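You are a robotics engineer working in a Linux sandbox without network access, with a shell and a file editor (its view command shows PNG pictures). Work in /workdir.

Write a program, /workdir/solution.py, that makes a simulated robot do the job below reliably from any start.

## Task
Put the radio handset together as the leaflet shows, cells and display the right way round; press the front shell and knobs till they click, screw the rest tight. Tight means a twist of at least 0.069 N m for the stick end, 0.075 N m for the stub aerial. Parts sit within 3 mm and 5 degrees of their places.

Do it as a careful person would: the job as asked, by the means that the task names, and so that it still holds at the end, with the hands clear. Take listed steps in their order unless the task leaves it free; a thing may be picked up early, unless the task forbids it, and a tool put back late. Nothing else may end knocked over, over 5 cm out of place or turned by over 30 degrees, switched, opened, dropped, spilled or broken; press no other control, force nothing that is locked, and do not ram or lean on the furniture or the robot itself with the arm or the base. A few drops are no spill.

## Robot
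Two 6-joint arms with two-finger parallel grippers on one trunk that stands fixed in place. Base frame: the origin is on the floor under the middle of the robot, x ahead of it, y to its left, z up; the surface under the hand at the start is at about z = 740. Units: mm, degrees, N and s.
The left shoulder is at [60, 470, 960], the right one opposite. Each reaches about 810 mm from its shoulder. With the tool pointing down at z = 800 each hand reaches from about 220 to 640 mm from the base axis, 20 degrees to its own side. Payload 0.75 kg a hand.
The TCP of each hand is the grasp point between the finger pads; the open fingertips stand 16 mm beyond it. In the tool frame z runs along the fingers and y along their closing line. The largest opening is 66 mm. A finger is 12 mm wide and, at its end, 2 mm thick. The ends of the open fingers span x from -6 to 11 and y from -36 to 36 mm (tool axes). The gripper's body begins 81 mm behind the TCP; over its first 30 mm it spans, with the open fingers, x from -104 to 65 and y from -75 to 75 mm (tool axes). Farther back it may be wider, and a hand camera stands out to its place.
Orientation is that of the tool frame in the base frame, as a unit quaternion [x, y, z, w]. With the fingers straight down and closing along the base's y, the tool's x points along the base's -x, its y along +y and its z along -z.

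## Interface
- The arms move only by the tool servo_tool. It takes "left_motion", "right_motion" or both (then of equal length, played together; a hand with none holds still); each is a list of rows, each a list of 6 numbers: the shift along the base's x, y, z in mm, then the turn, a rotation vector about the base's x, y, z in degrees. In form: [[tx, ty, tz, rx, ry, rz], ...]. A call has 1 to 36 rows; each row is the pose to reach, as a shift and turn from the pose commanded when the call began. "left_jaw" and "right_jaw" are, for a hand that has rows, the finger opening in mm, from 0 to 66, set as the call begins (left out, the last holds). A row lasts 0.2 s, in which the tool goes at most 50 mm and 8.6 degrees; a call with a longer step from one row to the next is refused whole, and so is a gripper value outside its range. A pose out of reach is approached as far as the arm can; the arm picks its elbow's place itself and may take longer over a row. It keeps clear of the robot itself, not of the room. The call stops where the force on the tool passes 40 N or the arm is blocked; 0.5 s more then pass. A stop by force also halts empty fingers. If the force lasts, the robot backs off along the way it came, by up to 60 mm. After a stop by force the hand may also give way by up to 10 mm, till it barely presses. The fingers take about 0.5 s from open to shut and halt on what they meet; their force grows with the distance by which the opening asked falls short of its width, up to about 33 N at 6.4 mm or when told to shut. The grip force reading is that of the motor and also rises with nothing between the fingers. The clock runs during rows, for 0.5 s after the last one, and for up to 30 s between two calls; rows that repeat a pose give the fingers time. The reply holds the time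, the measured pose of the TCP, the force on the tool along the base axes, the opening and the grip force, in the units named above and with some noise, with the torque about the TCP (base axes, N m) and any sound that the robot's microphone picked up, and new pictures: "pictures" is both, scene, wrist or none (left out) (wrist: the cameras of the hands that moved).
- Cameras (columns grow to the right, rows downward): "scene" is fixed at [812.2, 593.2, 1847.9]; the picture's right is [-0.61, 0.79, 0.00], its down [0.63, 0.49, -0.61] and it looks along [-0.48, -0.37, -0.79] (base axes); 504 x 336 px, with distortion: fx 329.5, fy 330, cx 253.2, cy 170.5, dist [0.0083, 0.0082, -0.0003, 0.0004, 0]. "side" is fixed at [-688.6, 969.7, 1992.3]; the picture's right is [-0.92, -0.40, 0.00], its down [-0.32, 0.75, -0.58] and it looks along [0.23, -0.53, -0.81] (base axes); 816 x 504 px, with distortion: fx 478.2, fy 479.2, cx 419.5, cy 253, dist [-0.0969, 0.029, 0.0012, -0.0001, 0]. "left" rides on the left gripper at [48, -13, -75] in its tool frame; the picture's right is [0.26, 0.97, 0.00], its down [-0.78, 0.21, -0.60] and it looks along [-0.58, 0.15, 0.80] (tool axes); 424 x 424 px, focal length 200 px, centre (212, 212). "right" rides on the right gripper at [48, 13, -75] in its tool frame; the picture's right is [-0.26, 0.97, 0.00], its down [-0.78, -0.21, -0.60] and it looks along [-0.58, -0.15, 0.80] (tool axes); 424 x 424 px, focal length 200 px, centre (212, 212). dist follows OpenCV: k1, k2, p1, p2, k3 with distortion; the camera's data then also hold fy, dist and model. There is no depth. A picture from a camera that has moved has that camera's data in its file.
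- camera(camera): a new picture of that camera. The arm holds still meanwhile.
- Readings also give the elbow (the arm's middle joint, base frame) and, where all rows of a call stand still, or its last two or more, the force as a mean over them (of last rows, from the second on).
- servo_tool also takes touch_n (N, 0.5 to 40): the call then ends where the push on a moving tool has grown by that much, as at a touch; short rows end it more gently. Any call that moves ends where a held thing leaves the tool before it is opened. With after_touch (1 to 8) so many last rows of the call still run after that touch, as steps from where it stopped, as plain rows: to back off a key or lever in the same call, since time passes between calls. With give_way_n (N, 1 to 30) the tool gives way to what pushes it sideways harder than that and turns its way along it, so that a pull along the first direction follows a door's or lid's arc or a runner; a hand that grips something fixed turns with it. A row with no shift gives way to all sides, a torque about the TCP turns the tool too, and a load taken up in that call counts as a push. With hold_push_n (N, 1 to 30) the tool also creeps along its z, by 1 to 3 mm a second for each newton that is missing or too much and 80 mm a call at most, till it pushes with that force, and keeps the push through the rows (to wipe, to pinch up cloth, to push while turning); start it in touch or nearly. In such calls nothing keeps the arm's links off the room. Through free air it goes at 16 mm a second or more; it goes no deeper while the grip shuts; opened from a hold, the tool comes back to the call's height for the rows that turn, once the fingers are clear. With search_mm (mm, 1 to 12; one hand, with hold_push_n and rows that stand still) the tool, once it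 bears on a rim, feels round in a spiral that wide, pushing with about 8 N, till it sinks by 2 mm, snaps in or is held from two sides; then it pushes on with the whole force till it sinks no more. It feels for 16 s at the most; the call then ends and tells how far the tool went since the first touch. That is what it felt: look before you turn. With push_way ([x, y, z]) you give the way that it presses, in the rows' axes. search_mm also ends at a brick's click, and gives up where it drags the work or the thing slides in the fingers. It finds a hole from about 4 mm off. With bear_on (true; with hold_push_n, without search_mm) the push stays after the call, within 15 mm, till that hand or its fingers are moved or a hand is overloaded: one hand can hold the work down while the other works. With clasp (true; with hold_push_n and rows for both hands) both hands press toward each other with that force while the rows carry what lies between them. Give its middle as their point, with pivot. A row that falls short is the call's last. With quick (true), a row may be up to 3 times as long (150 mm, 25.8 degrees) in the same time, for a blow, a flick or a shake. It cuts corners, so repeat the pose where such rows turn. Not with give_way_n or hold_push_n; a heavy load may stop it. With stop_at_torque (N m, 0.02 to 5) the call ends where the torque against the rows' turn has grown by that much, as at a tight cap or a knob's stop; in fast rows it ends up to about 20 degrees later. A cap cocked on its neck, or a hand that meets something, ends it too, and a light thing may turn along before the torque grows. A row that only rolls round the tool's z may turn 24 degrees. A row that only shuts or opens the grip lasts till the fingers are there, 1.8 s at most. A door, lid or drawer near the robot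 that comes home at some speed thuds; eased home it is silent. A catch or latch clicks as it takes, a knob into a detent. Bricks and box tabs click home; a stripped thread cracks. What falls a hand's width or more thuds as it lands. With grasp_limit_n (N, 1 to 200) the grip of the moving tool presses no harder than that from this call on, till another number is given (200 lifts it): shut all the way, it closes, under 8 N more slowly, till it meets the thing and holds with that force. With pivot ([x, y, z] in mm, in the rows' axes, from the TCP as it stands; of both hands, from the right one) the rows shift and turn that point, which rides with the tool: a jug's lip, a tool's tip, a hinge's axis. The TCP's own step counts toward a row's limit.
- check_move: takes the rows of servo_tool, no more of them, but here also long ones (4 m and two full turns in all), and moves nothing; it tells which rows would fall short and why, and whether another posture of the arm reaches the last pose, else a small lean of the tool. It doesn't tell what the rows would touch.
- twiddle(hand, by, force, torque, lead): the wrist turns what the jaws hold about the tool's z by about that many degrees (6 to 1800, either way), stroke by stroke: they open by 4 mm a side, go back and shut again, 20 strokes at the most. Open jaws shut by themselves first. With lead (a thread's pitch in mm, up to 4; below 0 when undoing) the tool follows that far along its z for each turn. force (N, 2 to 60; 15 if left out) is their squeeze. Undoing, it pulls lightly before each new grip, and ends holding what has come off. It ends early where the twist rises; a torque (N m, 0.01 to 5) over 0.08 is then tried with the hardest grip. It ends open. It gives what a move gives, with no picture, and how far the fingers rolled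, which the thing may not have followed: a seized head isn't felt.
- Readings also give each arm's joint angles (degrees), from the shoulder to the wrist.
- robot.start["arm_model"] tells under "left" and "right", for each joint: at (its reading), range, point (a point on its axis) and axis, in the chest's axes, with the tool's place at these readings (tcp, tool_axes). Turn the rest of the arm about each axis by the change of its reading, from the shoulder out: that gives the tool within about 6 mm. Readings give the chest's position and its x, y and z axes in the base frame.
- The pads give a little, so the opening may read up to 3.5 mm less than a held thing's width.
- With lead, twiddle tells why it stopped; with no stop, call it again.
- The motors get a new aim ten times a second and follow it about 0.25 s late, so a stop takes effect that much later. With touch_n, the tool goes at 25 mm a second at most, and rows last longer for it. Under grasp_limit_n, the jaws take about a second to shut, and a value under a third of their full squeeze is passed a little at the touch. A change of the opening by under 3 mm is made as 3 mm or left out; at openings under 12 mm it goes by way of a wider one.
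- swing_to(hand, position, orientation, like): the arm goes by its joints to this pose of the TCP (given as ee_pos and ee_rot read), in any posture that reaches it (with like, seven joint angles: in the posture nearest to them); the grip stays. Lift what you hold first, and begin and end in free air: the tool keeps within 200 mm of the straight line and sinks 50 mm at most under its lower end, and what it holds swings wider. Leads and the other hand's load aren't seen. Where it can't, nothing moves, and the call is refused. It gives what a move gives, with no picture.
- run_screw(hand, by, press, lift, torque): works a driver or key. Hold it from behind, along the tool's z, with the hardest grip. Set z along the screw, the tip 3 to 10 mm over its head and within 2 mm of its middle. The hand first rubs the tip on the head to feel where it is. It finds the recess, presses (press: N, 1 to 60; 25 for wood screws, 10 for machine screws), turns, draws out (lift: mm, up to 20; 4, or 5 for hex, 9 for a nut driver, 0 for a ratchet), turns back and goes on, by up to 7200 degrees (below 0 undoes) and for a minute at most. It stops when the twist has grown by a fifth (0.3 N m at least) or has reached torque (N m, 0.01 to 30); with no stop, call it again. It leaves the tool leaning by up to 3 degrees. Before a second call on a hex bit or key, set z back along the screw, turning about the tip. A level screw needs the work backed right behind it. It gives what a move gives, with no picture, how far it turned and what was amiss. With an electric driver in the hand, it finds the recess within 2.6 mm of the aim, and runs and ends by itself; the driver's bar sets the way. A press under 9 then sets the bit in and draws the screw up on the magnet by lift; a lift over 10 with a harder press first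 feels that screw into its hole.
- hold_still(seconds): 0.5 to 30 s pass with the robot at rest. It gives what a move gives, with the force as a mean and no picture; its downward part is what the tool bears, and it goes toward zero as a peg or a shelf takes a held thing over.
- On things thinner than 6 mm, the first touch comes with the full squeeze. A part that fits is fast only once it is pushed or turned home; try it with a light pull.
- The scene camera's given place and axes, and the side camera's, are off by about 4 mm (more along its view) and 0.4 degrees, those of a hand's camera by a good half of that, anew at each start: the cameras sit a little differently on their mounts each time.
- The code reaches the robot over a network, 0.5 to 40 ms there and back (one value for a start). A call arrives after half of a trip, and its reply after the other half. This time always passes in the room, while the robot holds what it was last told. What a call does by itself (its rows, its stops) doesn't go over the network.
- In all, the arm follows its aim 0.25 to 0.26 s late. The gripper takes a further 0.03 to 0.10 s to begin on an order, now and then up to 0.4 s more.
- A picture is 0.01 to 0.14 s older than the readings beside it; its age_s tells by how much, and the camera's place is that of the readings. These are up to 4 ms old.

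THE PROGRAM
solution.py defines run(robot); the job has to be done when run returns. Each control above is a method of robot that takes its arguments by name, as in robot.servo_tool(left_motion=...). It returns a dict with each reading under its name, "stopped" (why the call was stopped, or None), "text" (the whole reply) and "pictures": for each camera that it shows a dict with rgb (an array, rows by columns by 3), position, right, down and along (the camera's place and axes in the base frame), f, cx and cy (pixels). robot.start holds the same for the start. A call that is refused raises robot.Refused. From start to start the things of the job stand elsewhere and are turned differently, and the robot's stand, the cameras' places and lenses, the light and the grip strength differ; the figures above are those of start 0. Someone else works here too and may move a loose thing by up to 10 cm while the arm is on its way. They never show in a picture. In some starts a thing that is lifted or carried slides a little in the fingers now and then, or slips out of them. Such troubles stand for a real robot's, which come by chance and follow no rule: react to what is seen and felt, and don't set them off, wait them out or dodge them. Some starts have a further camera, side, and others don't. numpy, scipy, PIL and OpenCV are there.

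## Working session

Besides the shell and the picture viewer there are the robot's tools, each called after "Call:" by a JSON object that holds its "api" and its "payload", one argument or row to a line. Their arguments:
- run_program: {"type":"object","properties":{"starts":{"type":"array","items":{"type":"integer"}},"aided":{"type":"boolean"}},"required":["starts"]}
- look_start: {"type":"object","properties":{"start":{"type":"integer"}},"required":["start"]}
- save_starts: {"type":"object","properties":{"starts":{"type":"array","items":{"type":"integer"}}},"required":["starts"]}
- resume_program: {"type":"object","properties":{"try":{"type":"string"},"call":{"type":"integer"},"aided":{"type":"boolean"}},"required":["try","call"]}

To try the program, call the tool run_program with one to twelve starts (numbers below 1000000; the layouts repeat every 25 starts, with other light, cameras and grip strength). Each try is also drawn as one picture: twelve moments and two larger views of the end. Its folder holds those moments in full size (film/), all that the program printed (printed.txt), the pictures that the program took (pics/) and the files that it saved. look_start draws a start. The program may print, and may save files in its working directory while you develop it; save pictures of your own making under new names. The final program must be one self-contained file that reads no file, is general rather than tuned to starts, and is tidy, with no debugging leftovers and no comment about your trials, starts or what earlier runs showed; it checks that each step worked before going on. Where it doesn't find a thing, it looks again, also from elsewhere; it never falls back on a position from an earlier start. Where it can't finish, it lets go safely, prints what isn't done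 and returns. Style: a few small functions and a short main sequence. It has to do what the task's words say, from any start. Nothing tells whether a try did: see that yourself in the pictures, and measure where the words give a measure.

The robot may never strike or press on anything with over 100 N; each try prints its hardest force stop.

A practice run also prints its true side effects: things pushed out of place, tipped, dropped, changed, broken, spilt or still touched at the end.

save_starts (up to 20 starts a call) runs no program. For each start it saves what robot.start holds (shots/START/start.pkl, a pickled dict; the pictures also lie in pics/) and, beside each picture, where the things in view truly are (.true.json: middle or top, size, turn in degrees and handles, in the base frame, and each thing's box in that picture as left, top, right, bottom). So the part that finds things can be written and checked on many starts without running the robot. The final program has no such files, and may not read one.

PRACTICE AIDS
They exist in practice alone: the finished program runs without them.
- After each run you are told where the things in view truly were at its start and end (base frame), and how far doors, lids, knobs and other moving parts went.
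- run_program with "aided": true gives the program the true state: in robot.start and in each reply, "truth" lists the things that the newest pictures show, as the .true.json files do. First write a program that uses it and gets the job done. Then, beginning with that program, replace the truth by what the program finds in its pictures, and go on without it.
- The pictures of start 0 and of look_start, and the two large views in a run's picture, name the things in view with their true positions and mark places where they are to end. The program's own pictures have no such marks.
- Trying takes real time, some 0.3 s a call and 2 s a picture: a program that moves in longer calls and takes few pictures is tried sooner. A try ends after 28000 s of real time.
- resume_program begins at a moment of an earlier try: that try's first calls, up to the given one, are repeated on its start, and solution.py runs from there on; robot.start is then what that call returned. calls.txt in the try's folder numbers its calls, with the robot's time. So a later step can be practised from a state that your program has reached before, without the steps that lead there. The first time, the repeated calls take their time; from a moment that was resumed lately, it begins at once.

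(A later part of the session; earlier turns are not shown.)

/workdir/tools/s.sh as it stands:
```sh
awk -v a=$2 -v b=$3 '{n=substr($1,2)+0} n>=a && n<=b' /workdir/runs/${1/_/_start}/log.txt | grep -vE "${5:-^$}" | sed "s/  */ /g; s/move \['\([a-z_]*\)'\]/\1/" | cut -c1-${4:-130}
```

```bash
cd /workdir; tools/s.sh 034_302 796 824 125 "straddle|lift|let_go" | tail -24; echo; tools/s.sh 034_306 774 789 125 "straddle|lift"| tail -14; echo; tools/s.sh 034_311 678 692 125 "straddle|lift" | tail -12
```

```text
[803] handset moved [ 0.2 -0.6 0.2 -0.3 0.2 -0.1]
[804] sinks_in [ 1.6 -0.9 0.3 0. 0.1 0.1] F [-3.3, -0.9, -0.2] w 12.7
[805] sinks_in [ 1.9 0.6 0.9 0.1 -0.4 0. ] F [3.6, 0.3, -2.0] w 12.7
[806] sinks_in [ 0.8 -0.3 0.3 -0.1 -0.1 -0.1] F [-1.1, -0.6, 1.2] w 12.7
[807] sinks_in [ 0.4 -0.4 0.2 -0.1 -0. -0.1] F [-0.3, -0.6, 1.0] w 12.7
[808] sinks_in [ 1.1 0.4 3.7 0.1 -0.2 0.2] F [-2.0, -0.7, 10.1] w 12.7
[809] FEEL [ 0.3 1.2 -3.7 -0.1 -0. -0.2] [2.7, 0.9, 8.1] 
[809] sinks False [ 1.3 1.6 0. 0.1 -0.3 -0.1]
[810] insert [-6.5 -3.7 -6.6 -0.6 0.9 0.1] F [-0.4, 0.0, -3.3] w 12.7
[812] in hand moved [0.3 0. 0.3 0.1 5.6 0. ]
[812] handset moved [-3.6 -0.2 -0. -0.1 0.1 0.9]
[813] sinks_in [-0.9 -0.5 0.1 -0.2 0.2 0.2] F [-0.4, 0.6, 1.0] w 12.7
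[814] sinks_in [-0.8 -0.9 -0.9 -0.2 0.2 0.2] F [-0.8, 0.0, 2.3] w 12.7
[815] sinks_in [ 0.5 0.1 -0.1 -0.1 -0.2 -0. ] F [0.2, -1.2, -2.9] w 12.7
[816] sinks_in [ 0.8 0.5 3.1 0.1 -0.5 -0. ] F [-1.1, -0.7, 8.5] w 12.7
[817] FEEL [-0. -0.1 -2.7 -0. 0.5 -0.3] [1.2, -1.3, 6.8] 
[817] sinks False [ 0.8 0.5 0.4 0.1 -0. -0.4]
[818] insert [-6.2 -0.6 -6. -0.7 1.9 -0. ] F [0.7, -0.4, -8.6] w 12.7
[820] in hand moved [ 0.4 0.1 0.8 -0.1 2.2 0. ]
[820] MISHAP move_on/insert/track_handset the handset is not where it was
[820] == part 17 stick end real 1718s cpu 86s
[822] STOP stopped in row 19 (left hand): the held thing left the tool; the commanded pose is now the measured one
[822] MISHAP recover/free_hands/travel stopped in row 19 (left hand): the held thing left the tool; the commanded pose is now
[822] == part 17 stick end real 1743s cpu 87s

[777] sinks_in [ 1.6 -0.3 0.9 -0.2 -0.4 0.1] F [1.0, -0.8, 13.6] w 12.5
[778] sinks_in [ 1.4 -0.3 1. -0.1 -0.4 -0.1] F [5.2, -0.7, 12.5] w 12.5
[779] sinks_in [ 1.2 -0.2 1. 0. -0.4 -0.2] F [3.6, -0.7, 11.2] w 12.5
[780] sinks_in [ 0.7 -0.2 0.9 0. -0.3 -0.2] F [5.4, -1.6, 11.7] w 12.5
[781] sinks_in [ 2.8 -0.5 7.6 -0.2 -1. -0.2] F [-0.6, -1.3, 15.1] w 12.5
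[782] STOP stopped in row 2 (left hand): it sank and bears again, or is held from two sides; the commanded pose is now the me
[782] FEEL [ 4.9 8.2 -17.4 0.2 0.6 0.2] [-1.7, -0.4, 5.7] : it sank and bears again, or is held from two sides; the commanded
[782] sinks True [ 7.7 7.6 -9.8 0. -0.4 0. ]
[784] let_go [-1.5 0. -2.6 0. 0.3 -0. ] F [-1.1, -0.7, -2.1] w 23.7
[785] let_go [-1.5 0. -2.7 -0. 0.5 0. ] F [-0.2, -0.1, -2.4] w 23.7
[788] handset moved [-7.9 -8. 0.3 -0. -0. -0.7]
[788] shows seated 0 truth err [-10.6 -14.3 12.9] tilt 1 yaw 135.0
[788] MISHAP move_on/insert/check_seat it is not in its seat
[788] == part 17 stick end real 1645s cpu 82s

[683] in hand moved [-0.8 0.6 2.4 0.1 4.5 -0. ]
[683] handset moved [ 0.1 -0.3 0. 0. -0.1 0.2]
[684] sinks_in [ 0. 0.5 -0.2 0.1 -0.2 0.2] F [-2.6, 0.2, 0.3] w 12.6
[685] sinks_in [ 0.2 1. 1.7 0.2 -0.1 0.2] F [-2.5, 0.8, 8.5] w 12.6
[686] sinks_in [ 0.4 -0.1 2.7 -0. -0.1 0. ] F [-2.8, 0.7, 10.9] w 12.6
[686] sinks True [ 0.6 1. 1.7 0.2 -0.2 0.2]
[688] let_go [-0.1 0.5 0.3 0. -0.2 0.2] F [0.2, -0.6, -2.3] w 23.5
[689] let_go [-0.4 0.7 0. -0.1 0.1 -0. ] F [-0.2, 0.5, -3.0] w 23.5
[691] handset moved [ 0.4 -0.1 0.1 -0.1 -0.1 -0.2]
[691] shows seated 0 truth err [ -9.3 -13.3 14.9] tilt 95 yaw 149.0
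[691] MISHAP move_on/insert/check_seat it is not in its seat
[691] == part 16 stick end real 1339s cpu 78s
```

```bash
cd /workdir && wc -l src/*.py && cat src/a_geometry.py src/b_models.py
```

```text
  202 src/a_geometry.py
  143 src/b_models.py
  153 src/c_vision.py
   40 src/d_calibration.py
  186 src/e_arm.py
  199 src/f_finding.py
  135 src/g_bench.py
  169 src/h_planning.py
  257 src/i_watching.py
  283 src/j_handling.py
 1767 total
"""Assembles the radio handset with two soft arms and their hand cameras.

Lengths are in mm, angles in degrees, and a pose is a 4 x 4 matrix in the base frame.
"""
import collections
import contextlib
import itertools

import cv2
import numpy as np
from scipy.spatial import ConvexHull
from scipy.spatial.transform import Rotation

TABLE_TOP, MAT_TOP = 740.0, 754.0
X, Y, Z = np.eye(3)


# ---------------------------------------------------------------- geometry

def pose(position=(0, 0, 0), turn=(0, 0, 0)):
    """A pose from a position and a rotation vector; either may be a stack."""
    position, turn = np.broadcast_arrays(np.asarray(position, float), np.asarray(turn, float))
    out = np.zeros(turn.shape[:-1] + (4, 4))
    rotations = Rotation.from_rotvec(np.radians(turn.reshape(-1, 3))).as_matrix()
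    out[..., :3, :3] = rotations.reshape(turn.shape[:-1] + (3, 3))
    out[..., :3, 3], out[..., 3, 3] = position, 1
    return out


def about(axis, angle):
    return pose(turn=np.multiply.outer(angle, axis))


def apply(frame, points):
    return points @ np.swapaxes(frame[..., :3, :3], -1, -2) + frame[..., None, :3, 3]


def nudged(frame, step):
    """The frame shifted along the base axes and turned about its own origin."""
    step = np.asarray(step, float)
    out = pose(turn=step[..., 3:]) @ frame
    out[..., :3, 3] = frame[..., :3, 3] + step[..., :3]
    return out


def nudged_about(point, frame, step):
    return pose(point + step[..., :3], step[..., 3:]) @ pose(-point) @ frame


def shifted(frame, shift):
    return pose(shift) @ frame


def raised(frame, height):
    return shifted(frame, np.multiply.outer(height, Z))


def step_between(start, end):
    """The inverse of nudged."""
    turn = end[..., :3, :3] @ np.swapaxes(start[..., :3, :3], -1, -2)
    vector = np.degrees(Rotation.from_matrix(turn.reshape(-1, 3, 3)).as_rotvec())
    return np.concatenate([end[..., :3, 3] - start[..., :3, 3], vector.reshape(turn.shape[:-1])], -1)


def norm(vectors):
    return np.linalg.norm(vectors, axis=-1)


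def unit(vectors):
    return vectors / (norm(vectors)[..., None] + 1e-12)


def dot(a, b):
    return np.einsum('...i,...i->...', a, b)


def lattice(*axes):
    """All combinations of the values along the axes, as rows."""
    return np.stack(np.meshgrid(*axes, indexing='ij'), -1).reshape(-1, len(axes)).astype(float)


def grown(heights, radius):
    return cv2.dilate(heights, cv2.getStructuringElement(cv2.MORPH_ELLIPSE, (int(2 * radius) | 1,) * 2))


inv = np.linalg.inv


def box(colour, size, heights, at=(0, 0)):
    corners = itertools.product((-size[0] / 2, size[0] / 2), (-size[1] / 2, size[1] / 2), heights)
    return colour, np.array(list(corners)) + (*at, 0)


def rod(colour, width, heights, at=(0, 0), sides=16):
    """An upright cylinder, or a cone where width is given for each height."""
    angles = np.arange(sides) * 2 * np.pi / sides
    radii = np.broadcast_to(width, len(heights)) / (1 + np.cos(np.pi / sides))
    return colour, np.array([(at[0] + r * np.cos(a), at[1] + r * np.sin(a), z)
                             for r, z in zip(radii, heights) for a in angles])


def spread_over(hull, spacing):
    """Evenly spread points on a hull's faces, with their normals."""
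    a, b, c = np.swapaxes(hull.points[hull.simplices], 0, 1)
    count = int(hull.area / spacing ** 2) + 1
    faces = np.searchsorted(np.cumsum(norm(np.cross(b - a, c - a))), (np.arange(count) + 0.5) / count * 2 * hull.area)
    u, v = np.sort(np.outer((0.7549, 0.5698), np.arange(count) + 1) % 1, axis=0)[..., None]
    return zip(a[faces] * u + b[faces] * (v - u) + c[faces] * (1 - v), hull.equations[faces, :3])


class Shape:
    """Convex solids, each with a colour, with points along their edges and patches on their faces."""

    def __init__(self, solids, spacing=2.0):
        self.solids, self.spacing = solids, spacing
        self.corners = np.vstack([corners for _, corners in solids])
        self.radius = norm(self.corners).max()
        planes, samples, patches = [], [], []
        for colour, corners in solids:
            hull = ConvexHull(corners)
            planes.append(np.unique(hull.equations.round(4), axis=0))
            patches += [(*patch, colour) for patch in spread_over(hull, 2 * spacing)]
            for face, neighbours in enumerate(hull.neighbors):
                for k, other in enumerate(neighbours):
                    normals = hull.equations[[face, other], :3]
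                    if other > face and dot(*normals) < 0.9999:
                        a, b = corners[np.delete(hull.simplices[face], k)]
                        count = max(1, round(norm(b - a) / spacing))
                        samples += [(a + (b - a) * (i + 0.5) / count, (b - a) / count, normals,
                                     corners.mean(0), colour) for i in range(count)]
        self.points, self.tangents, self.normals, self.middles, self.colours = map(np.array, zip(*samples))
        self.sharp = dot(self.normals[:, 0], self.normals[:, 1]) < 0.8
        self.first_plane = np.cumsum([0] + [len(p) for p in planes[:-1]])
        self.planes = np.vstack(planes).T.astype(np.float32)
        points, normals, colours = map(np.array, zip(*patches))
        bare = self.distance(points + 0.1 * normals) > 0
        self.patches = points[bare], normals[bare], colours[bare]

    def heights(self, points):
        return points.astype(np.float32) @ self.planes[:3] + self.planes[3]

    def distance(self, points):
        """How far each point lies outside the shape; never more than the true distance."""
        return np.maximum.reduceat(self.heights(points), self.first_plane, -1).min(-1)

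    def hides(self, eye, points, margin=-0.25):
        """Whether the shape, grown by the margin, stands between the eye and each point."""
        start, end = self.heights(eye) - margin, self.heights(points) - margin
        with np.errstate(all='ignore'):
            crossing = start / (start - end)
        enters = np.maximum.reduceat(np.where(start > 0, np.where(end > 0, 2, crossing), 0), self.first_plane, -1)
        leaves = np.minimum.reduceat(np.where(end > 0, crossing, 1), self.first_plane, -1)
        return (enters < leaves).any(-1)


# ---------------------------------------------------------------- kinematics

UPPER_ARM, UPPER_ARM_BEND, FOREARM, HAND = 305.84, 11.23, 300.05, 199.8


def shoulder(side):
    """side is 1 for the right arm and -1 for the left."""
    return np.array([60.0, -470.0 * side, 960.0])


def forward(side, joints):
    waist, lift, elbow, twist, wrist, roll = np.moveaxis(joints, -1, 0)
    links = [(Z * side, waist, 0), (Y, lift + UPPER_ARM_BEND, UPPER_ARM), (Y, elbow - UPPER_ARM_BEND, FOREARM),
             (Z * side, twist, 0), (Y, wrist, HAND), (Z * side, roll, 0)]
    frame = pose(shoulder(side))
    for axis, angle, length in links:
        frame = frame @ about(axis, angle)
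        frame[..., :3, 3] += frame[..., :3, 2] * length
    return frame


def inverse(side, tool):
    """Joint angles for a tool pose; out of reach, the elbow comes out straight."""
    reach = tool[..., :3, 3] - tool[..., :3, 2] * HAND - shoulder(side)
    span = norm(reach)

    def corner(near, far):
        return np.degrees(np.arccos(np.clip((near ** 2 + span ** 2 - far ** 2) / (2 * near * span), -1, 1)))

    waist = np.degrees(np.arctan2(reach[..., 1], reach[..., 0]))
    slope = np.degrees(np.arccos(reach[..., 2] / span))
    lift, forearm = slope - corner(UPPER_ARM, FOREARM) - UPPER_ARM_BEND, slope + corner(FOREARM, UPPER_ARM)
    rest = about(Y, -forearm) @ about(Z, -waist) @ tool
    twist, roll = np.arctan2(rest[..., 1, 2], rest[..., 0, 2]), np.arctan2(rest[..., 2, 1], -rest[..., 2, 0])
    wrist = np.degrees(np.arccos(np.clip(rest[..., 2, 2], -1, 1)))
    return np.stack([side * waist, lift, forearm - lift, side * np.degrees(twist), wrist, side * np.degrees(roll)], -1)


def jacobian(side, joints):
    return step_between(forward(side, joints), forward(side, joints + np.eye(6) * 0.01)).T / 0.01


def camera_mount(side):
    mount = pose((47.7, 12.65 * side, -75))
    return mount @ about(Z, -90 + 14.85 * side) @ about(X, 36.67) @ about(Z, 180)


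# ---------------------------------------------------------------- models

# Each colour is one or two boxes in the space of tones: brightness, red over green, green over blue.
COLOURS = dict(any=[((0, 9), (-9, 9), (-9, 9))],
               mat=[((4.2, 5.6), (-0.24, -0.08), (0.08, 0.22))],
               wood=[((4.4, 5.6), (0.12, 0.26), (0.2, 0.36)), ((5.35, 9), (0, 0.2), (0.2, 0.32))],
               black=[((0, 4.2), (-0.1, 0.15), (-0.04, 0.2)), ((0, 4.6), (-0.03, 0.07), (-0.05, 0.08))],
               grey=[((0, 9), (-0.04, 0.07), (-0.05, 0.08))],
               white=[((4.7, 9), (-0.03, 0.1), (-0.04, 0.13))],
               screen=[((4.8, 9), (-0.07, 0.02), (0.08, 0.22)), ((5.45, 9), (-0.05, 0.02), (0, 0.2))],
               red=[((0, 9), (0.5, 2), (0, 0.33))],
               orange=[((4.6, 9), (0.33, 0.7), (0.22, 0.48))],
               yellow=[((0, 9), (0.05, 0.35), (0.47, 2))],
               green=[((0, 9), (-1, -0.15), (0.33, 0.62))],
               teal=[((0, 4.45), (-1, -0.02), (0, 0.22)), ((0, 5.3), (-1, -0.27), (-0.01, 0.1))],
               sky=[((4.7, 9), (-0.33, -0.17), (-0.16, -0.05))],
               blue=[((0, 5.2), (-1, -0.12), (-1, -0.2))],
               purple=[((0, 9), (0.08, 0.45), (-1, -0.15))],
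               lilac=[((0, 9), (-0.02, 0.12), (-0.14, 0.08))])
COLOUR_RANGES = np.array([(boxes[0], boxes[-1]) for boxes in COLOURS.values()], np.float32)
(ANY, GREEN_MAT, WOOD, BLACK, GREY, WHITE, SCREEN, RED, ORANGE, YELLOW, GREEN, TEAL, SKY, BLUE, PURPLE,
 LILAC) = range(len(COLOURS))
SIGNS = (1, -1)
ROUND = 24


def loft(colour, *levels):
    """A solid through rectangles, each given by its x range, y range and height."""
    return colour, np.array([(x, y, z) for xs, ys, z in levels for x in xs for y in ys])


FINGER = Shape([loft(BLACK, ((-1.6, 8.3), (0, 1.8), 15.8), ((-16, 16.4), (3.9, 19.8), -25)),
                loft(BLACK, ((-16, 16.4), (3.9, 19.8), -25), ((-26, 23), (6, 27), -50)),
                loft(BLACK, ((8, 22), (3, 24), -38), ((8, 29), (2, 24), -48), ((-26, 29), (1, 24), -81))], 3)
FINGERTIP, PAD_MIDDLE, WIDE_OPEN = 15.8, 3.3, 66
GRIPPER_BODY = Shape([box(BLACK, (64, 156), (-120, -78)), box(BLACK, (44, 56), (-110, -70), (48, 0)),
                      box(BLACK, (80, 60), (-135, -89), (-68, 0)), box(BLACK, (80, 90), (-230, -120))], 5)


def finger_poses(tool, opening):
    return [tool @ np.diag([1, sign, 1, 1]) @ pose((0, opening / 2, 0)) for sign in SIGNS]


def frame_walls(size, wall, heights, at=(0, 0), colour=GREY):
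    """Four walls round an opening of the given size."""
    return [box(colour, np.where(axis, wall, np.add(size, 2 * wall)), heights, at + sign * axis * np.add(size, wall) / 2)
            for axis in np.eye(2) for sign in SIGNS]


FLOOR = 4.0
POCKETS = [((15.2, 15.2), 14, (54, sign * y)) for sign in SIGNS for y in (22, 50, 74)] + \
          [((51.2, 51.2), 12, (8, sign * 52)) for sign in SIGNS] + \
          [((25.2, 33.2), 11, (22, 0)), ((29.2, 41.2), 13, (-14, 0))]
SHELL_SOLIDS = (
    [box(GREY, (138, 178), (0, FLOOR))] + frame_walls((134, 174), 3, (0, 12))
    + [wall for size, top, at in POCKETS for wall in frame_walls(size, 2, (FLOOR, top), at)]
    + [box(GREY, (9.5, 1.6), (FLOOR, 18), (-45, y)) for y in (-81, -13, 13, 81)]
    + [box(GREY, (2.2, 6), (FLOOR, 15), (x, y)) for x in (-34, -56) for y in (-71, -23, 23, 71)]
    + [box(GREY, (3.5, 4), (FLOOR, 19), (x, sign * y)) for sign in SIGNS
       for x, y in ((65, 35), (-65, 8), (18, 85), (-30, 85))]
    + [box(ANY, (3.2, 12.2), (FLOOR, 4.3), (-45, y)) for y in (-59, -35, 35, 59)]
    + [box(ANY, (12.2, 3.2), (FLOOR, 4.3), (-45, y)) for y in (-59, 35)]
    + [box(GREY, (24.5, 17.5), (0, 12), (82.3, 0)), rod(ANY, 9.2, (12, 27.3), (86, 0), 6),
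       rod(ANY, (6, 6, 3.6), (27.3, 34, 35.2), (86, 0), 12)])
NEST = [box(GREY, (5.3, 28), (0, 6), (a * 73.5, b * 49)) for a in SIGNS for b in SIGNS] + \
       [box(GREY, (108, 5.3), (0, 6), (0, sign * 93.5)) for sign in SIGNS]
PINS = [rod(GREY, 4.5, (0, 8), at, 6) for at in [(-115, 28), (-115, -28), (-100, -240), (-100, -287), (35, -290)]
        + list(itertools.product((-84, -106), (149, 197, 245, 293)))]
MAT_SIZE, TABLE_EDGE = np.array([300, 650]), -200
MAT = Shape([box(GREEN_MAT, MAT_SIZE - 9.4, (-0.05, 0))], 6)
MAT_WITH_SHELL = Shape(MAT.solids + NEST + SHELL_SOLIDS, 5)
UPRIGHT, UPSIDE_DOWN = np.eye(4), about(X, 180)
ON_SIDE = [about(Y, 90) @ about(Z, turn) for turn in (0, 90, 180, 270)]


def by_sides(point, along_x, along_y):
    """A hold: the ways to pinch a point, each with the turn that brings y onto the closing line, and the width."""
    return [(point, 90 * k * Z, width) for k, width in enumerate((along_y, along_x) * 2) if width]


def by_round(height, width):
    return [(height * Z, turn * Z, width) for turn in np.arange(ROUND) * 360 / ROUND]


def by_ends(length):
    return [(length / 2 * Z, 90 * sign * X, length) for sign in SIGNS]


class Kind:
    """A kind of part.

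    Its first solid is its body. repeats tells how often a full turn about z brings it onto itself, and rests how it
    can lie. Its first hold is the one by which it goes into its seat.
    """

    def __init__(self, name, solids, repeats, rests, holds, spacing=2.0):
        self.name, self.repeats, self.rests, self.holds = name, repeats, np.array(rests), holds
        self.shape = Shape(solids, spacing)
        self.colour, corners = solids[0]
        self.middle, self.size = corners.mean(0), np.ptp(corners, axis=0)
        self.body = Shape([solid for solid in solids if solid[0] == self.colour], 1.5 * spacing)
        self.body.sharp[:] = False


def toggle(name, colour):
    solids = [box(colour, (13.5, 13.5), (0, 26.3)), rod(ANY, 6.2, (26.3, 33)),
              rod(colour, (3, 4.9, 2.5), (33, 45.8, 47.3), sides=8)]
    return Kind(name + ' toggle', solids, 4, [UPRIGHT, ON_SIDE[0]], [by_sides(20 * Z, 14, 14), by_ends(47)])


def gimbal(name, colour):
    solids = [box(colour, (49, 49), (0, 24.6)), rod(ANY, 39.7, (24.6, 27), sides=20), rod(GREY, 26.7, (26, 27.2)),
              rod(ANY, 6.6, (27, 42), sides=8), rod(ANY, (3.6, 3.6, 2), (42, 48.5, 49.5), sides=8)]
    return Kind(name + ' gimbal', solids, 4, [UPRIGHT, ON_SIDE[0]], [by_sides(19 * Z, 50, 50), by_round(38, 7)], 3)


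BACK = Kind('back shell', SHELL_SOLIDS, 1, [UPRIGHT],
            [by_sides((-68.5, y, z), 3, None) for z in (10, 11, 12, 13) for y in (35, 47, 56)], 3)
RADIO = Kind('radio module', [box(PURPLE, (23.4, 31.6), (0, 17)), box(LILAC, (17.5, 22.3), (17, 19.2))],
             2, [UPRIGHT, UPSIDE_DOWN] + ON_SIDE[:2], [by_sides(z * Z, 24, 32) for z in (14, 9)] + [by_ends(19)])
CELL = Kind('cell', [rod(SKY, 18, (0, 53)), rod(RED, 18, (53, 65))], ROUND, [ON_SIDE[0], UPRIGHT],
            [by_round(z, 18) for z in (32.5, 15, 50)], 3)
DISPLAY = Kind('display', [box(BLACK, (27.4, 39.2), (0, 26.8)), box(SCREEN, (17.4, 34.2), (26, 27.1), (2.9, 0)),
                           box(ORANGE, (4.6, 34.6), (26, 27.1), (-10.5, 0))],
               1, [UPRIGHT, UPSIDE_DOWN] + ON_SIDE, [by_sides(z * Z, 28, 40) for z in (19, 13)] + [by_ends(27)], 3)
TOGGLES = [toggle('red', RED), toggle('yellow', YELLOW), toggle('green', GREEN), toggle('white', WHITE)]
POT = Kind('potentiometer', [box(TEAL, (13.5, 13.5), (0, 20.4)), box(ANY, (13.5, 13.5), (20.4, 26.1)),
                             box(WHITE, (12.5, 12.5), (26, 26.3)), rod(ANY, 7.5, (26.3, 32.2), sides=12),
                             rod(ANY, (4.9, 4.9, 2.5), (32, 38.3, 39.3), sides=8)],
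           4, [UPRIGHT, ON_SIDE[0]], [by_sides(20 * Z, 14, 14), by_ends(39)])
GIMBALS = [gimbal('red', RED), gimbal('blue', BLUE)]
PLATE = 24.0
FRONT = Kind('front shell', [box(WHITE, (140, 180), (0, PLATE)), box(ANY, (22, 11.5), (PLATE, 38.3), (18, 0)),
                             box(ANY, (25, 36.5), (PLATE - 1, PLATE + 0.1), (-14, 0))]
             + [rod(ANY, width, (PLATE - 1, PLATE + 0.1), (x, sign * y), sides) for sign in SIGNS
                for width, x, y, sides in ((42, 8, 52, 24), (9, 54, 22, 8), (9, 54, 50, 8), (9, 54, 74, 8))],
             1, [UPRIGHT], [by_sides((18, 0, z), 22, 12) for z in (31, 34)], 4)
KNOB = Kind('knob', [rod(BLACK, 15.6, (0, 14)), rod(WHITE, 11.3, (13, 14.3))],
            ROUND, [UPRIGHT, UPSIDE_DOWN, ON_SIDE[0]], [by_round(8, 16), by_ends(14)])
STICK_END = Kind('stick end', [rod(YELLOW, 13.4, (0, 17.6)), rod(ANY, 4.5, (-0.1, 1), sides=8)],
                 ROUND, [UPRIGHT, UPSIDE_DOWN, ON_SIDE[0]], [by_round(9.5, 14), by_ends(18)], 1.5)
AERIAL = Kind('aerial', [rod(BLACK, (11.6, 8.3, 5), (18, 79.6, 81.2)), rod(BLACK, 14.4, (0, 18))],
              ROUND, [UPRIGHT, ON_SIDE[0] @ about(Y, 2)], [by_round(13, 15), by_round(35, 11)], 3)
```

```bash
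cd /workdir && cat src/c_vision.py src/d_calibration.py
```

```text
# ---------------------------------------------------------------- pictures

FOCAL, CENTRE, FINGER_ROW = 200.4, 211.5, 135
HAND_SHADE = 0.8
MAT_COLOUR = np.array([124, 148, 124])


def tones(rgb):
    """Brightness and two colour differences, on a logarithmic scale."""
    logs = np.log(np.asarray(rgb, np.float32) + 20)
    return logs @ np.array([[1 / 3, 1, 0], [1 / 3, -1, 1], [1 / 3, 0, -1]], np.float32)


def likeness(colours, tone, shade=0):
    """How well each tone fits its colour, from 0 to 1, where shade may have taken so much of its brightness."""
    distances = []
    for ranges in (COLOUR_RANGES[colours, 0], COLOUR_RANGES[colours, 1]):
        low, high = ranges[..., 0] - np.float32((shade, shade / 20, shade / 20)), ranges[..., 1]
        beyond = np.maximum(0, np.maximum(low - tone, tone - high)) * np.float32((5, 20, 20))
        distances.append(dot(beyond, beyond))
    return np.exp(-0.5 * np.minimum(*distances))


class View:
    """A hand-camera picture with the arm's state at the time."""

    def __init__(self, arm, rgb, shade=0):
        self.arm, self.joints, self.opening, self.rgb, self.shade = arm, arm.joints, arm.opening, rgb, shade
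        self.develop()

    def develop(self):
        self.tones = tones(cv2.GaussianBlur(self.rgb.astype(np.float32), (0, 0), 0.7) * self.arm.white_balance)
        self.locate()

    def locate(self):
        self.tool = self.arm.true_pose(self.joints)
        self.camera = self.tool @ self.arm.mount()

    def pixels(self, points):
        local = (points - self.camera[:3, 3]) @ self.camera[:3, :3]
        depth = np.maximum(local[..., 2], 1e-3)
        return local[..., :2] / depth[..., None] * FOCAL + CENTRE, depth

    def sample(self, pixels):
        flat = np.resize(pixels.astype(np.float32), (pixels.size // 2048 + 1, 1024, 2))
        values = cv2.remap(self.tones, flat, None, cv2.INTER_LINEAR, borderMode=cv2.BORDER_REPLICATE)
        return values.reshape(-1, 3)[:pixels.size // 2].reshape(pixels.shape[:-1] + (3,))

    def shows(self, points, others=(), margin=1.0):
        """Whether each point is in the picture, not behind a finger or one of the other (shape, pose)."""
        pixels, _ = self.pixels(points)
        seen = (abs(pixels - CENTRE) < CENTRE - 4).all(-1)
        fingers = [(FINGER, frame, margin, FINGER_ROW) for frame in finger_poses(self.tool, self.opening)]
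        for shape, frame, grown, row in fingers + [(shape, frame, -0.25, 0) for shape, frame in others]:
            back, test = inv(frame), seen & (pixels[..., 1] > row)
            seen[test] = ~shape.hides(apply(back, self.camera[None, :3, 3]), apply(back, points[test]), grown)
        return seen


def outline(view, shape, frames, others):
    """The edge points that the view should show of the shape in each of the frames."""
    eyes = apply(inv(frames), view.camera[None, :3, 3])
    facing = dot(shape.normals, (eyes - shape.points)[:, :, None]) > 0
    border = facing[..., 0] != facing[..., 1]
    which, index = np.nonzero(border | facing[..., 0] & shape.sharp)
    if len(frames) <= 10:
        free = ~shape.hides(eyes[which, 0], shape.points[index])
        which, index = which[free], index[free]
    world = [dot(frames[which, :3, :3], v[index, None]) for v in (shape.points, shape.tangents, shape.middles)]
    lever, tangent, middle = world
    origin = frames[which, :3, 3]
    seen = view.shows(origin + lever, others)
    return [v[seen] for v in (which, index, border[which, index], origin, lever, tangent, middle)]


def match(view, shape, frames, reach, others=()):
    """Compares the shape's edges with the picture's, up to reach pixels away.

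    For each frame, gives the normal equations of the nudge that lays them on one another, and a score.
    """
    which, index, border, origin, lever, tangent, middle = outline(view, shape, frames, others)
    pixel, depth = view.pixels(origin + lever)
    along = view.pixels(origin + lever + tangent)[0] - pixel
    across = unit(along[:, ::-1] * (1, -1))
    across *= np.sign(dot(across, pixel - view.pixels(origin + middle)[0]) + 1e-9)[:, None]
    offsets = np.arange(-round(reach) - 3, round(reach) + 4)
    profile = view.sample(pixel[:, None] + across[:, None] * offsets[:, None])
    contrast = norm((profile[:, 2:] - profile[:, :-2]) * np.float32((1, 1.5, 1.2)))
    before, peak, after = contrast[:, 1:-3], contrast[:, 2:-2], contrast[:, 3:-1]
    found = offsets[3:-3] + np.clip(0.5 * (after - before) / np.maximum(2 * peak - before - after, 1e-6), -1, 1)
    alike = likeness(shape.colours[index, None], profile, view.shade)
    inside, outside = np.maximum(alike[:, 1:-5], alike[:, :-6]), np.minimum(alike[:, 5:-1], alike[:, 6:])
    merit = (peak >= np.maximum(before, after)) * peak ** 2 / (peak ** 2 + 0.07 ** 2)
    apart = 0.8 * ~np.isin(shape.colours[index, None], (ANY, GREY))
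    merit *= np.where(border[:, None], inside * (1 - apart * outside), np.maximum(inside, outside))
    merit *= np.exp(-2 * (found / reach) ** 2)
    best = np.arange(len(index)), merit.argmax(1)
    merit, found, length = merit[best], found[best], norm(along)
    normal = np.c_[across * FOCAL, -dot(across, pixel - CENTRE)] / depth[:, None] @ view.camera[:3, :3].T
    rows = np.c_[normal, np.radians(np.cross(lever, normal)), found]
    weighted = rows * np.sqrt(merit * np.minimum(length, 3) / 3)[:, None]
    ends = np.searchsorted(which, np.arange(len(frames) + 1))
    sums = np.array([weighted[a:b].T @ weighted[a:b] for a, b in zip(ends, ends[1:])])
    main = border & (shape.colours[index] == shape.solids[0][0])
    credit = np.where(main, merit, 0.5 * (merit - 0.3))
    score = np.stack([np.bincount(which, length * v, len(frames)) for v in (credit, main)], -1)
    return sums[:, :6, :6], sums[:, :6, 6], score


def colour_match(view, shape, frames, others=()):
    """For each frame, how many of the shape's patches in sight have their colour, and how many are in sight."""
    points, normals, colours = shape.patches
    eyes = apply(inv(frames), view.camera[None, :3, 3])
    which, index = np.nonzero((dot(normals, unit(eyes - points)) > 0.25) & (colours != ANY))
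    if len(frames) <= 10:
        free = ~shape.hides(eyes[which, 0], points[index], -0.05)
        which, index = which[free], index[free]
    world = dot(frames[which, :3, :3], points[index, None]) + frames[which, :3, 3]
    seen = view.shows(world, others)
    alike = likeness(colours[index], view.sample(view.pixels(world)[0]), view.shade)
    return np.stack([np.bincount(which, seen * v, len(frames)) for v in (alike, 1)], -1)


def quality(views, shape, frames, others=(), reach=2):
    """How well the views show the shape in each frame, by its edges and its colours; about 0 to 1."""
    edges = sum(match(view, shape, frames, reach, others)[2] for view in views)
    colours = sum(colour_match(view, shape, frames, others) for view in views)
    return np.sqrt(edges[:, 0].clip(0) / (edges[:, 1] + 20) * colours[:, 0] / (colours[:, 1] + 3))


def fit(views, shape, frames, slack, reaches, others=()):
    """Refines the frames in all views. slack is how far they may stray: six spreads, or an information matrix."""
    start, prior = frames, np.diag(np.power(slack, -2.0)) if np.ndim(slack) == 1 else slack
    for reach in reaches:
        information, pull, score = map(sum, zip(*(match(view, shape, frames, reach, others) for view in views)))
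        trust = min(1, (2 / reach) ** 2)
        pull = pull * trust + dot(prior, step_between(frames, start)[:, None])
        frames = nudged(frames, np.linalg.solve(information * trust + prior, pull[..., None])[..., 0])
    return frames, score, information


def sharpness(view, shape, frame, frames, others=()):
    """For many frames near one, how much contrast the picture has along the shape's edges, from 0 to 1."""
    _, index, _, origin, lever, tangent, _ = outline(view, shape, frame[None], others)
    if len(index) == 0:
        return np.zeros(len(frames))
    along = view.pixels(origin + lever + tangent)[0] - view.pixels(origin + lever)[0]
    evenly = np.searchsorted(np.cumsum(norm(along)), np.linspace(0, 0.999, 300) * norm(along).sum())
    across = unit(along[evenly, ::-1] * (1, -1))
    pixels = view.pixels(apply(frames, shape.points[index[evenly]]))[0]
    return np.tanh(norm(view.sample(pixels + across) - view.sample(pixels - across)) / 0.4).mean(-1)


# ---------------------------------------------------------------- calibration

def balance_white(arm, views):
    pixels = np.vstack([view.rgb[::4, ::4].reshape(-1, 3) for view in views if view.arm is arm]).astype(float)
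    red, green, blue = pixels.T
    mat = np.median(pixels[(green > 1.04 * red) & (green > blue) & (green > 40)], 0)
    arm.white_balance = np.float32(MAT_COLOUR / mat)


def find_mat(views):
    """Where a rectangle of the mat's size covers the most green."""
    grid = np.dstack(np.meshgrid(np.arange(200, 850, 5), np.arange(-600, 600, 5), MAT_TOP, indexing='ij'))[..., :3]
    votes = np.zeros(grid.shape[:2], np.float32)
    for view in views:
        tone = view.sample(view.pixels(grid)[0])
        votes += view.shows(grid) * (likeness(GREEN_MAT, tone) - likeness(WOOD, tone))
    covered = cv2.boxFilter(np.sign(votes.round()), -1, (128, 58), borderType=cv2.BORDER_CONSTANT)
    return pose(grid.reshape(-1, 3)[covered.argmax()])


def calibrate(arm, views, mat, reaches):
    """Fits the errors of the arm's joints, camera mount and base so that its views show the bench where it is."""
    spreads = np.r_[1, 0.5, 0.5, 3, 1.5, 3, 2, 2, 2, 0.2, 0.2, 0.2, 10, 10, 1.5, 0.35, 0.35, 0.01]
    wobble = np.diag([0.2] * 3 + [0.04] * 3) ** 2
    for reach in reaches:
        information, pull = np.diag(spreads ** -2.0), -arm.errors / spreads ** 2
        probes = arm.errors + np.eye(len(spreads)) * 0.01
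        for view in views:
            cameras = arm.true_pose(view.joints, probes) @ arm.mount(probes)
            slopes = step_between(mat, view.camera @ inv(cameras) @ mat) / 0.01
            seen, wanted, _ = match(view, MAT if reach > 3 else MAT_WITH_SHELL, mat[None], reach)
            seen, wanted = (v[0] * min(1, (2 / reach) ** 2) for v in (seen, wanted))
            weight = slopes @ inv(np.eye(6) + seen @ wobble)
            information += weight @ seen @ slopes.T
            pull += weight @ wanted
        arm.errors = arm.errors + np.linalg.solve(information, pull)
        for view in views:
            view.locate()
```

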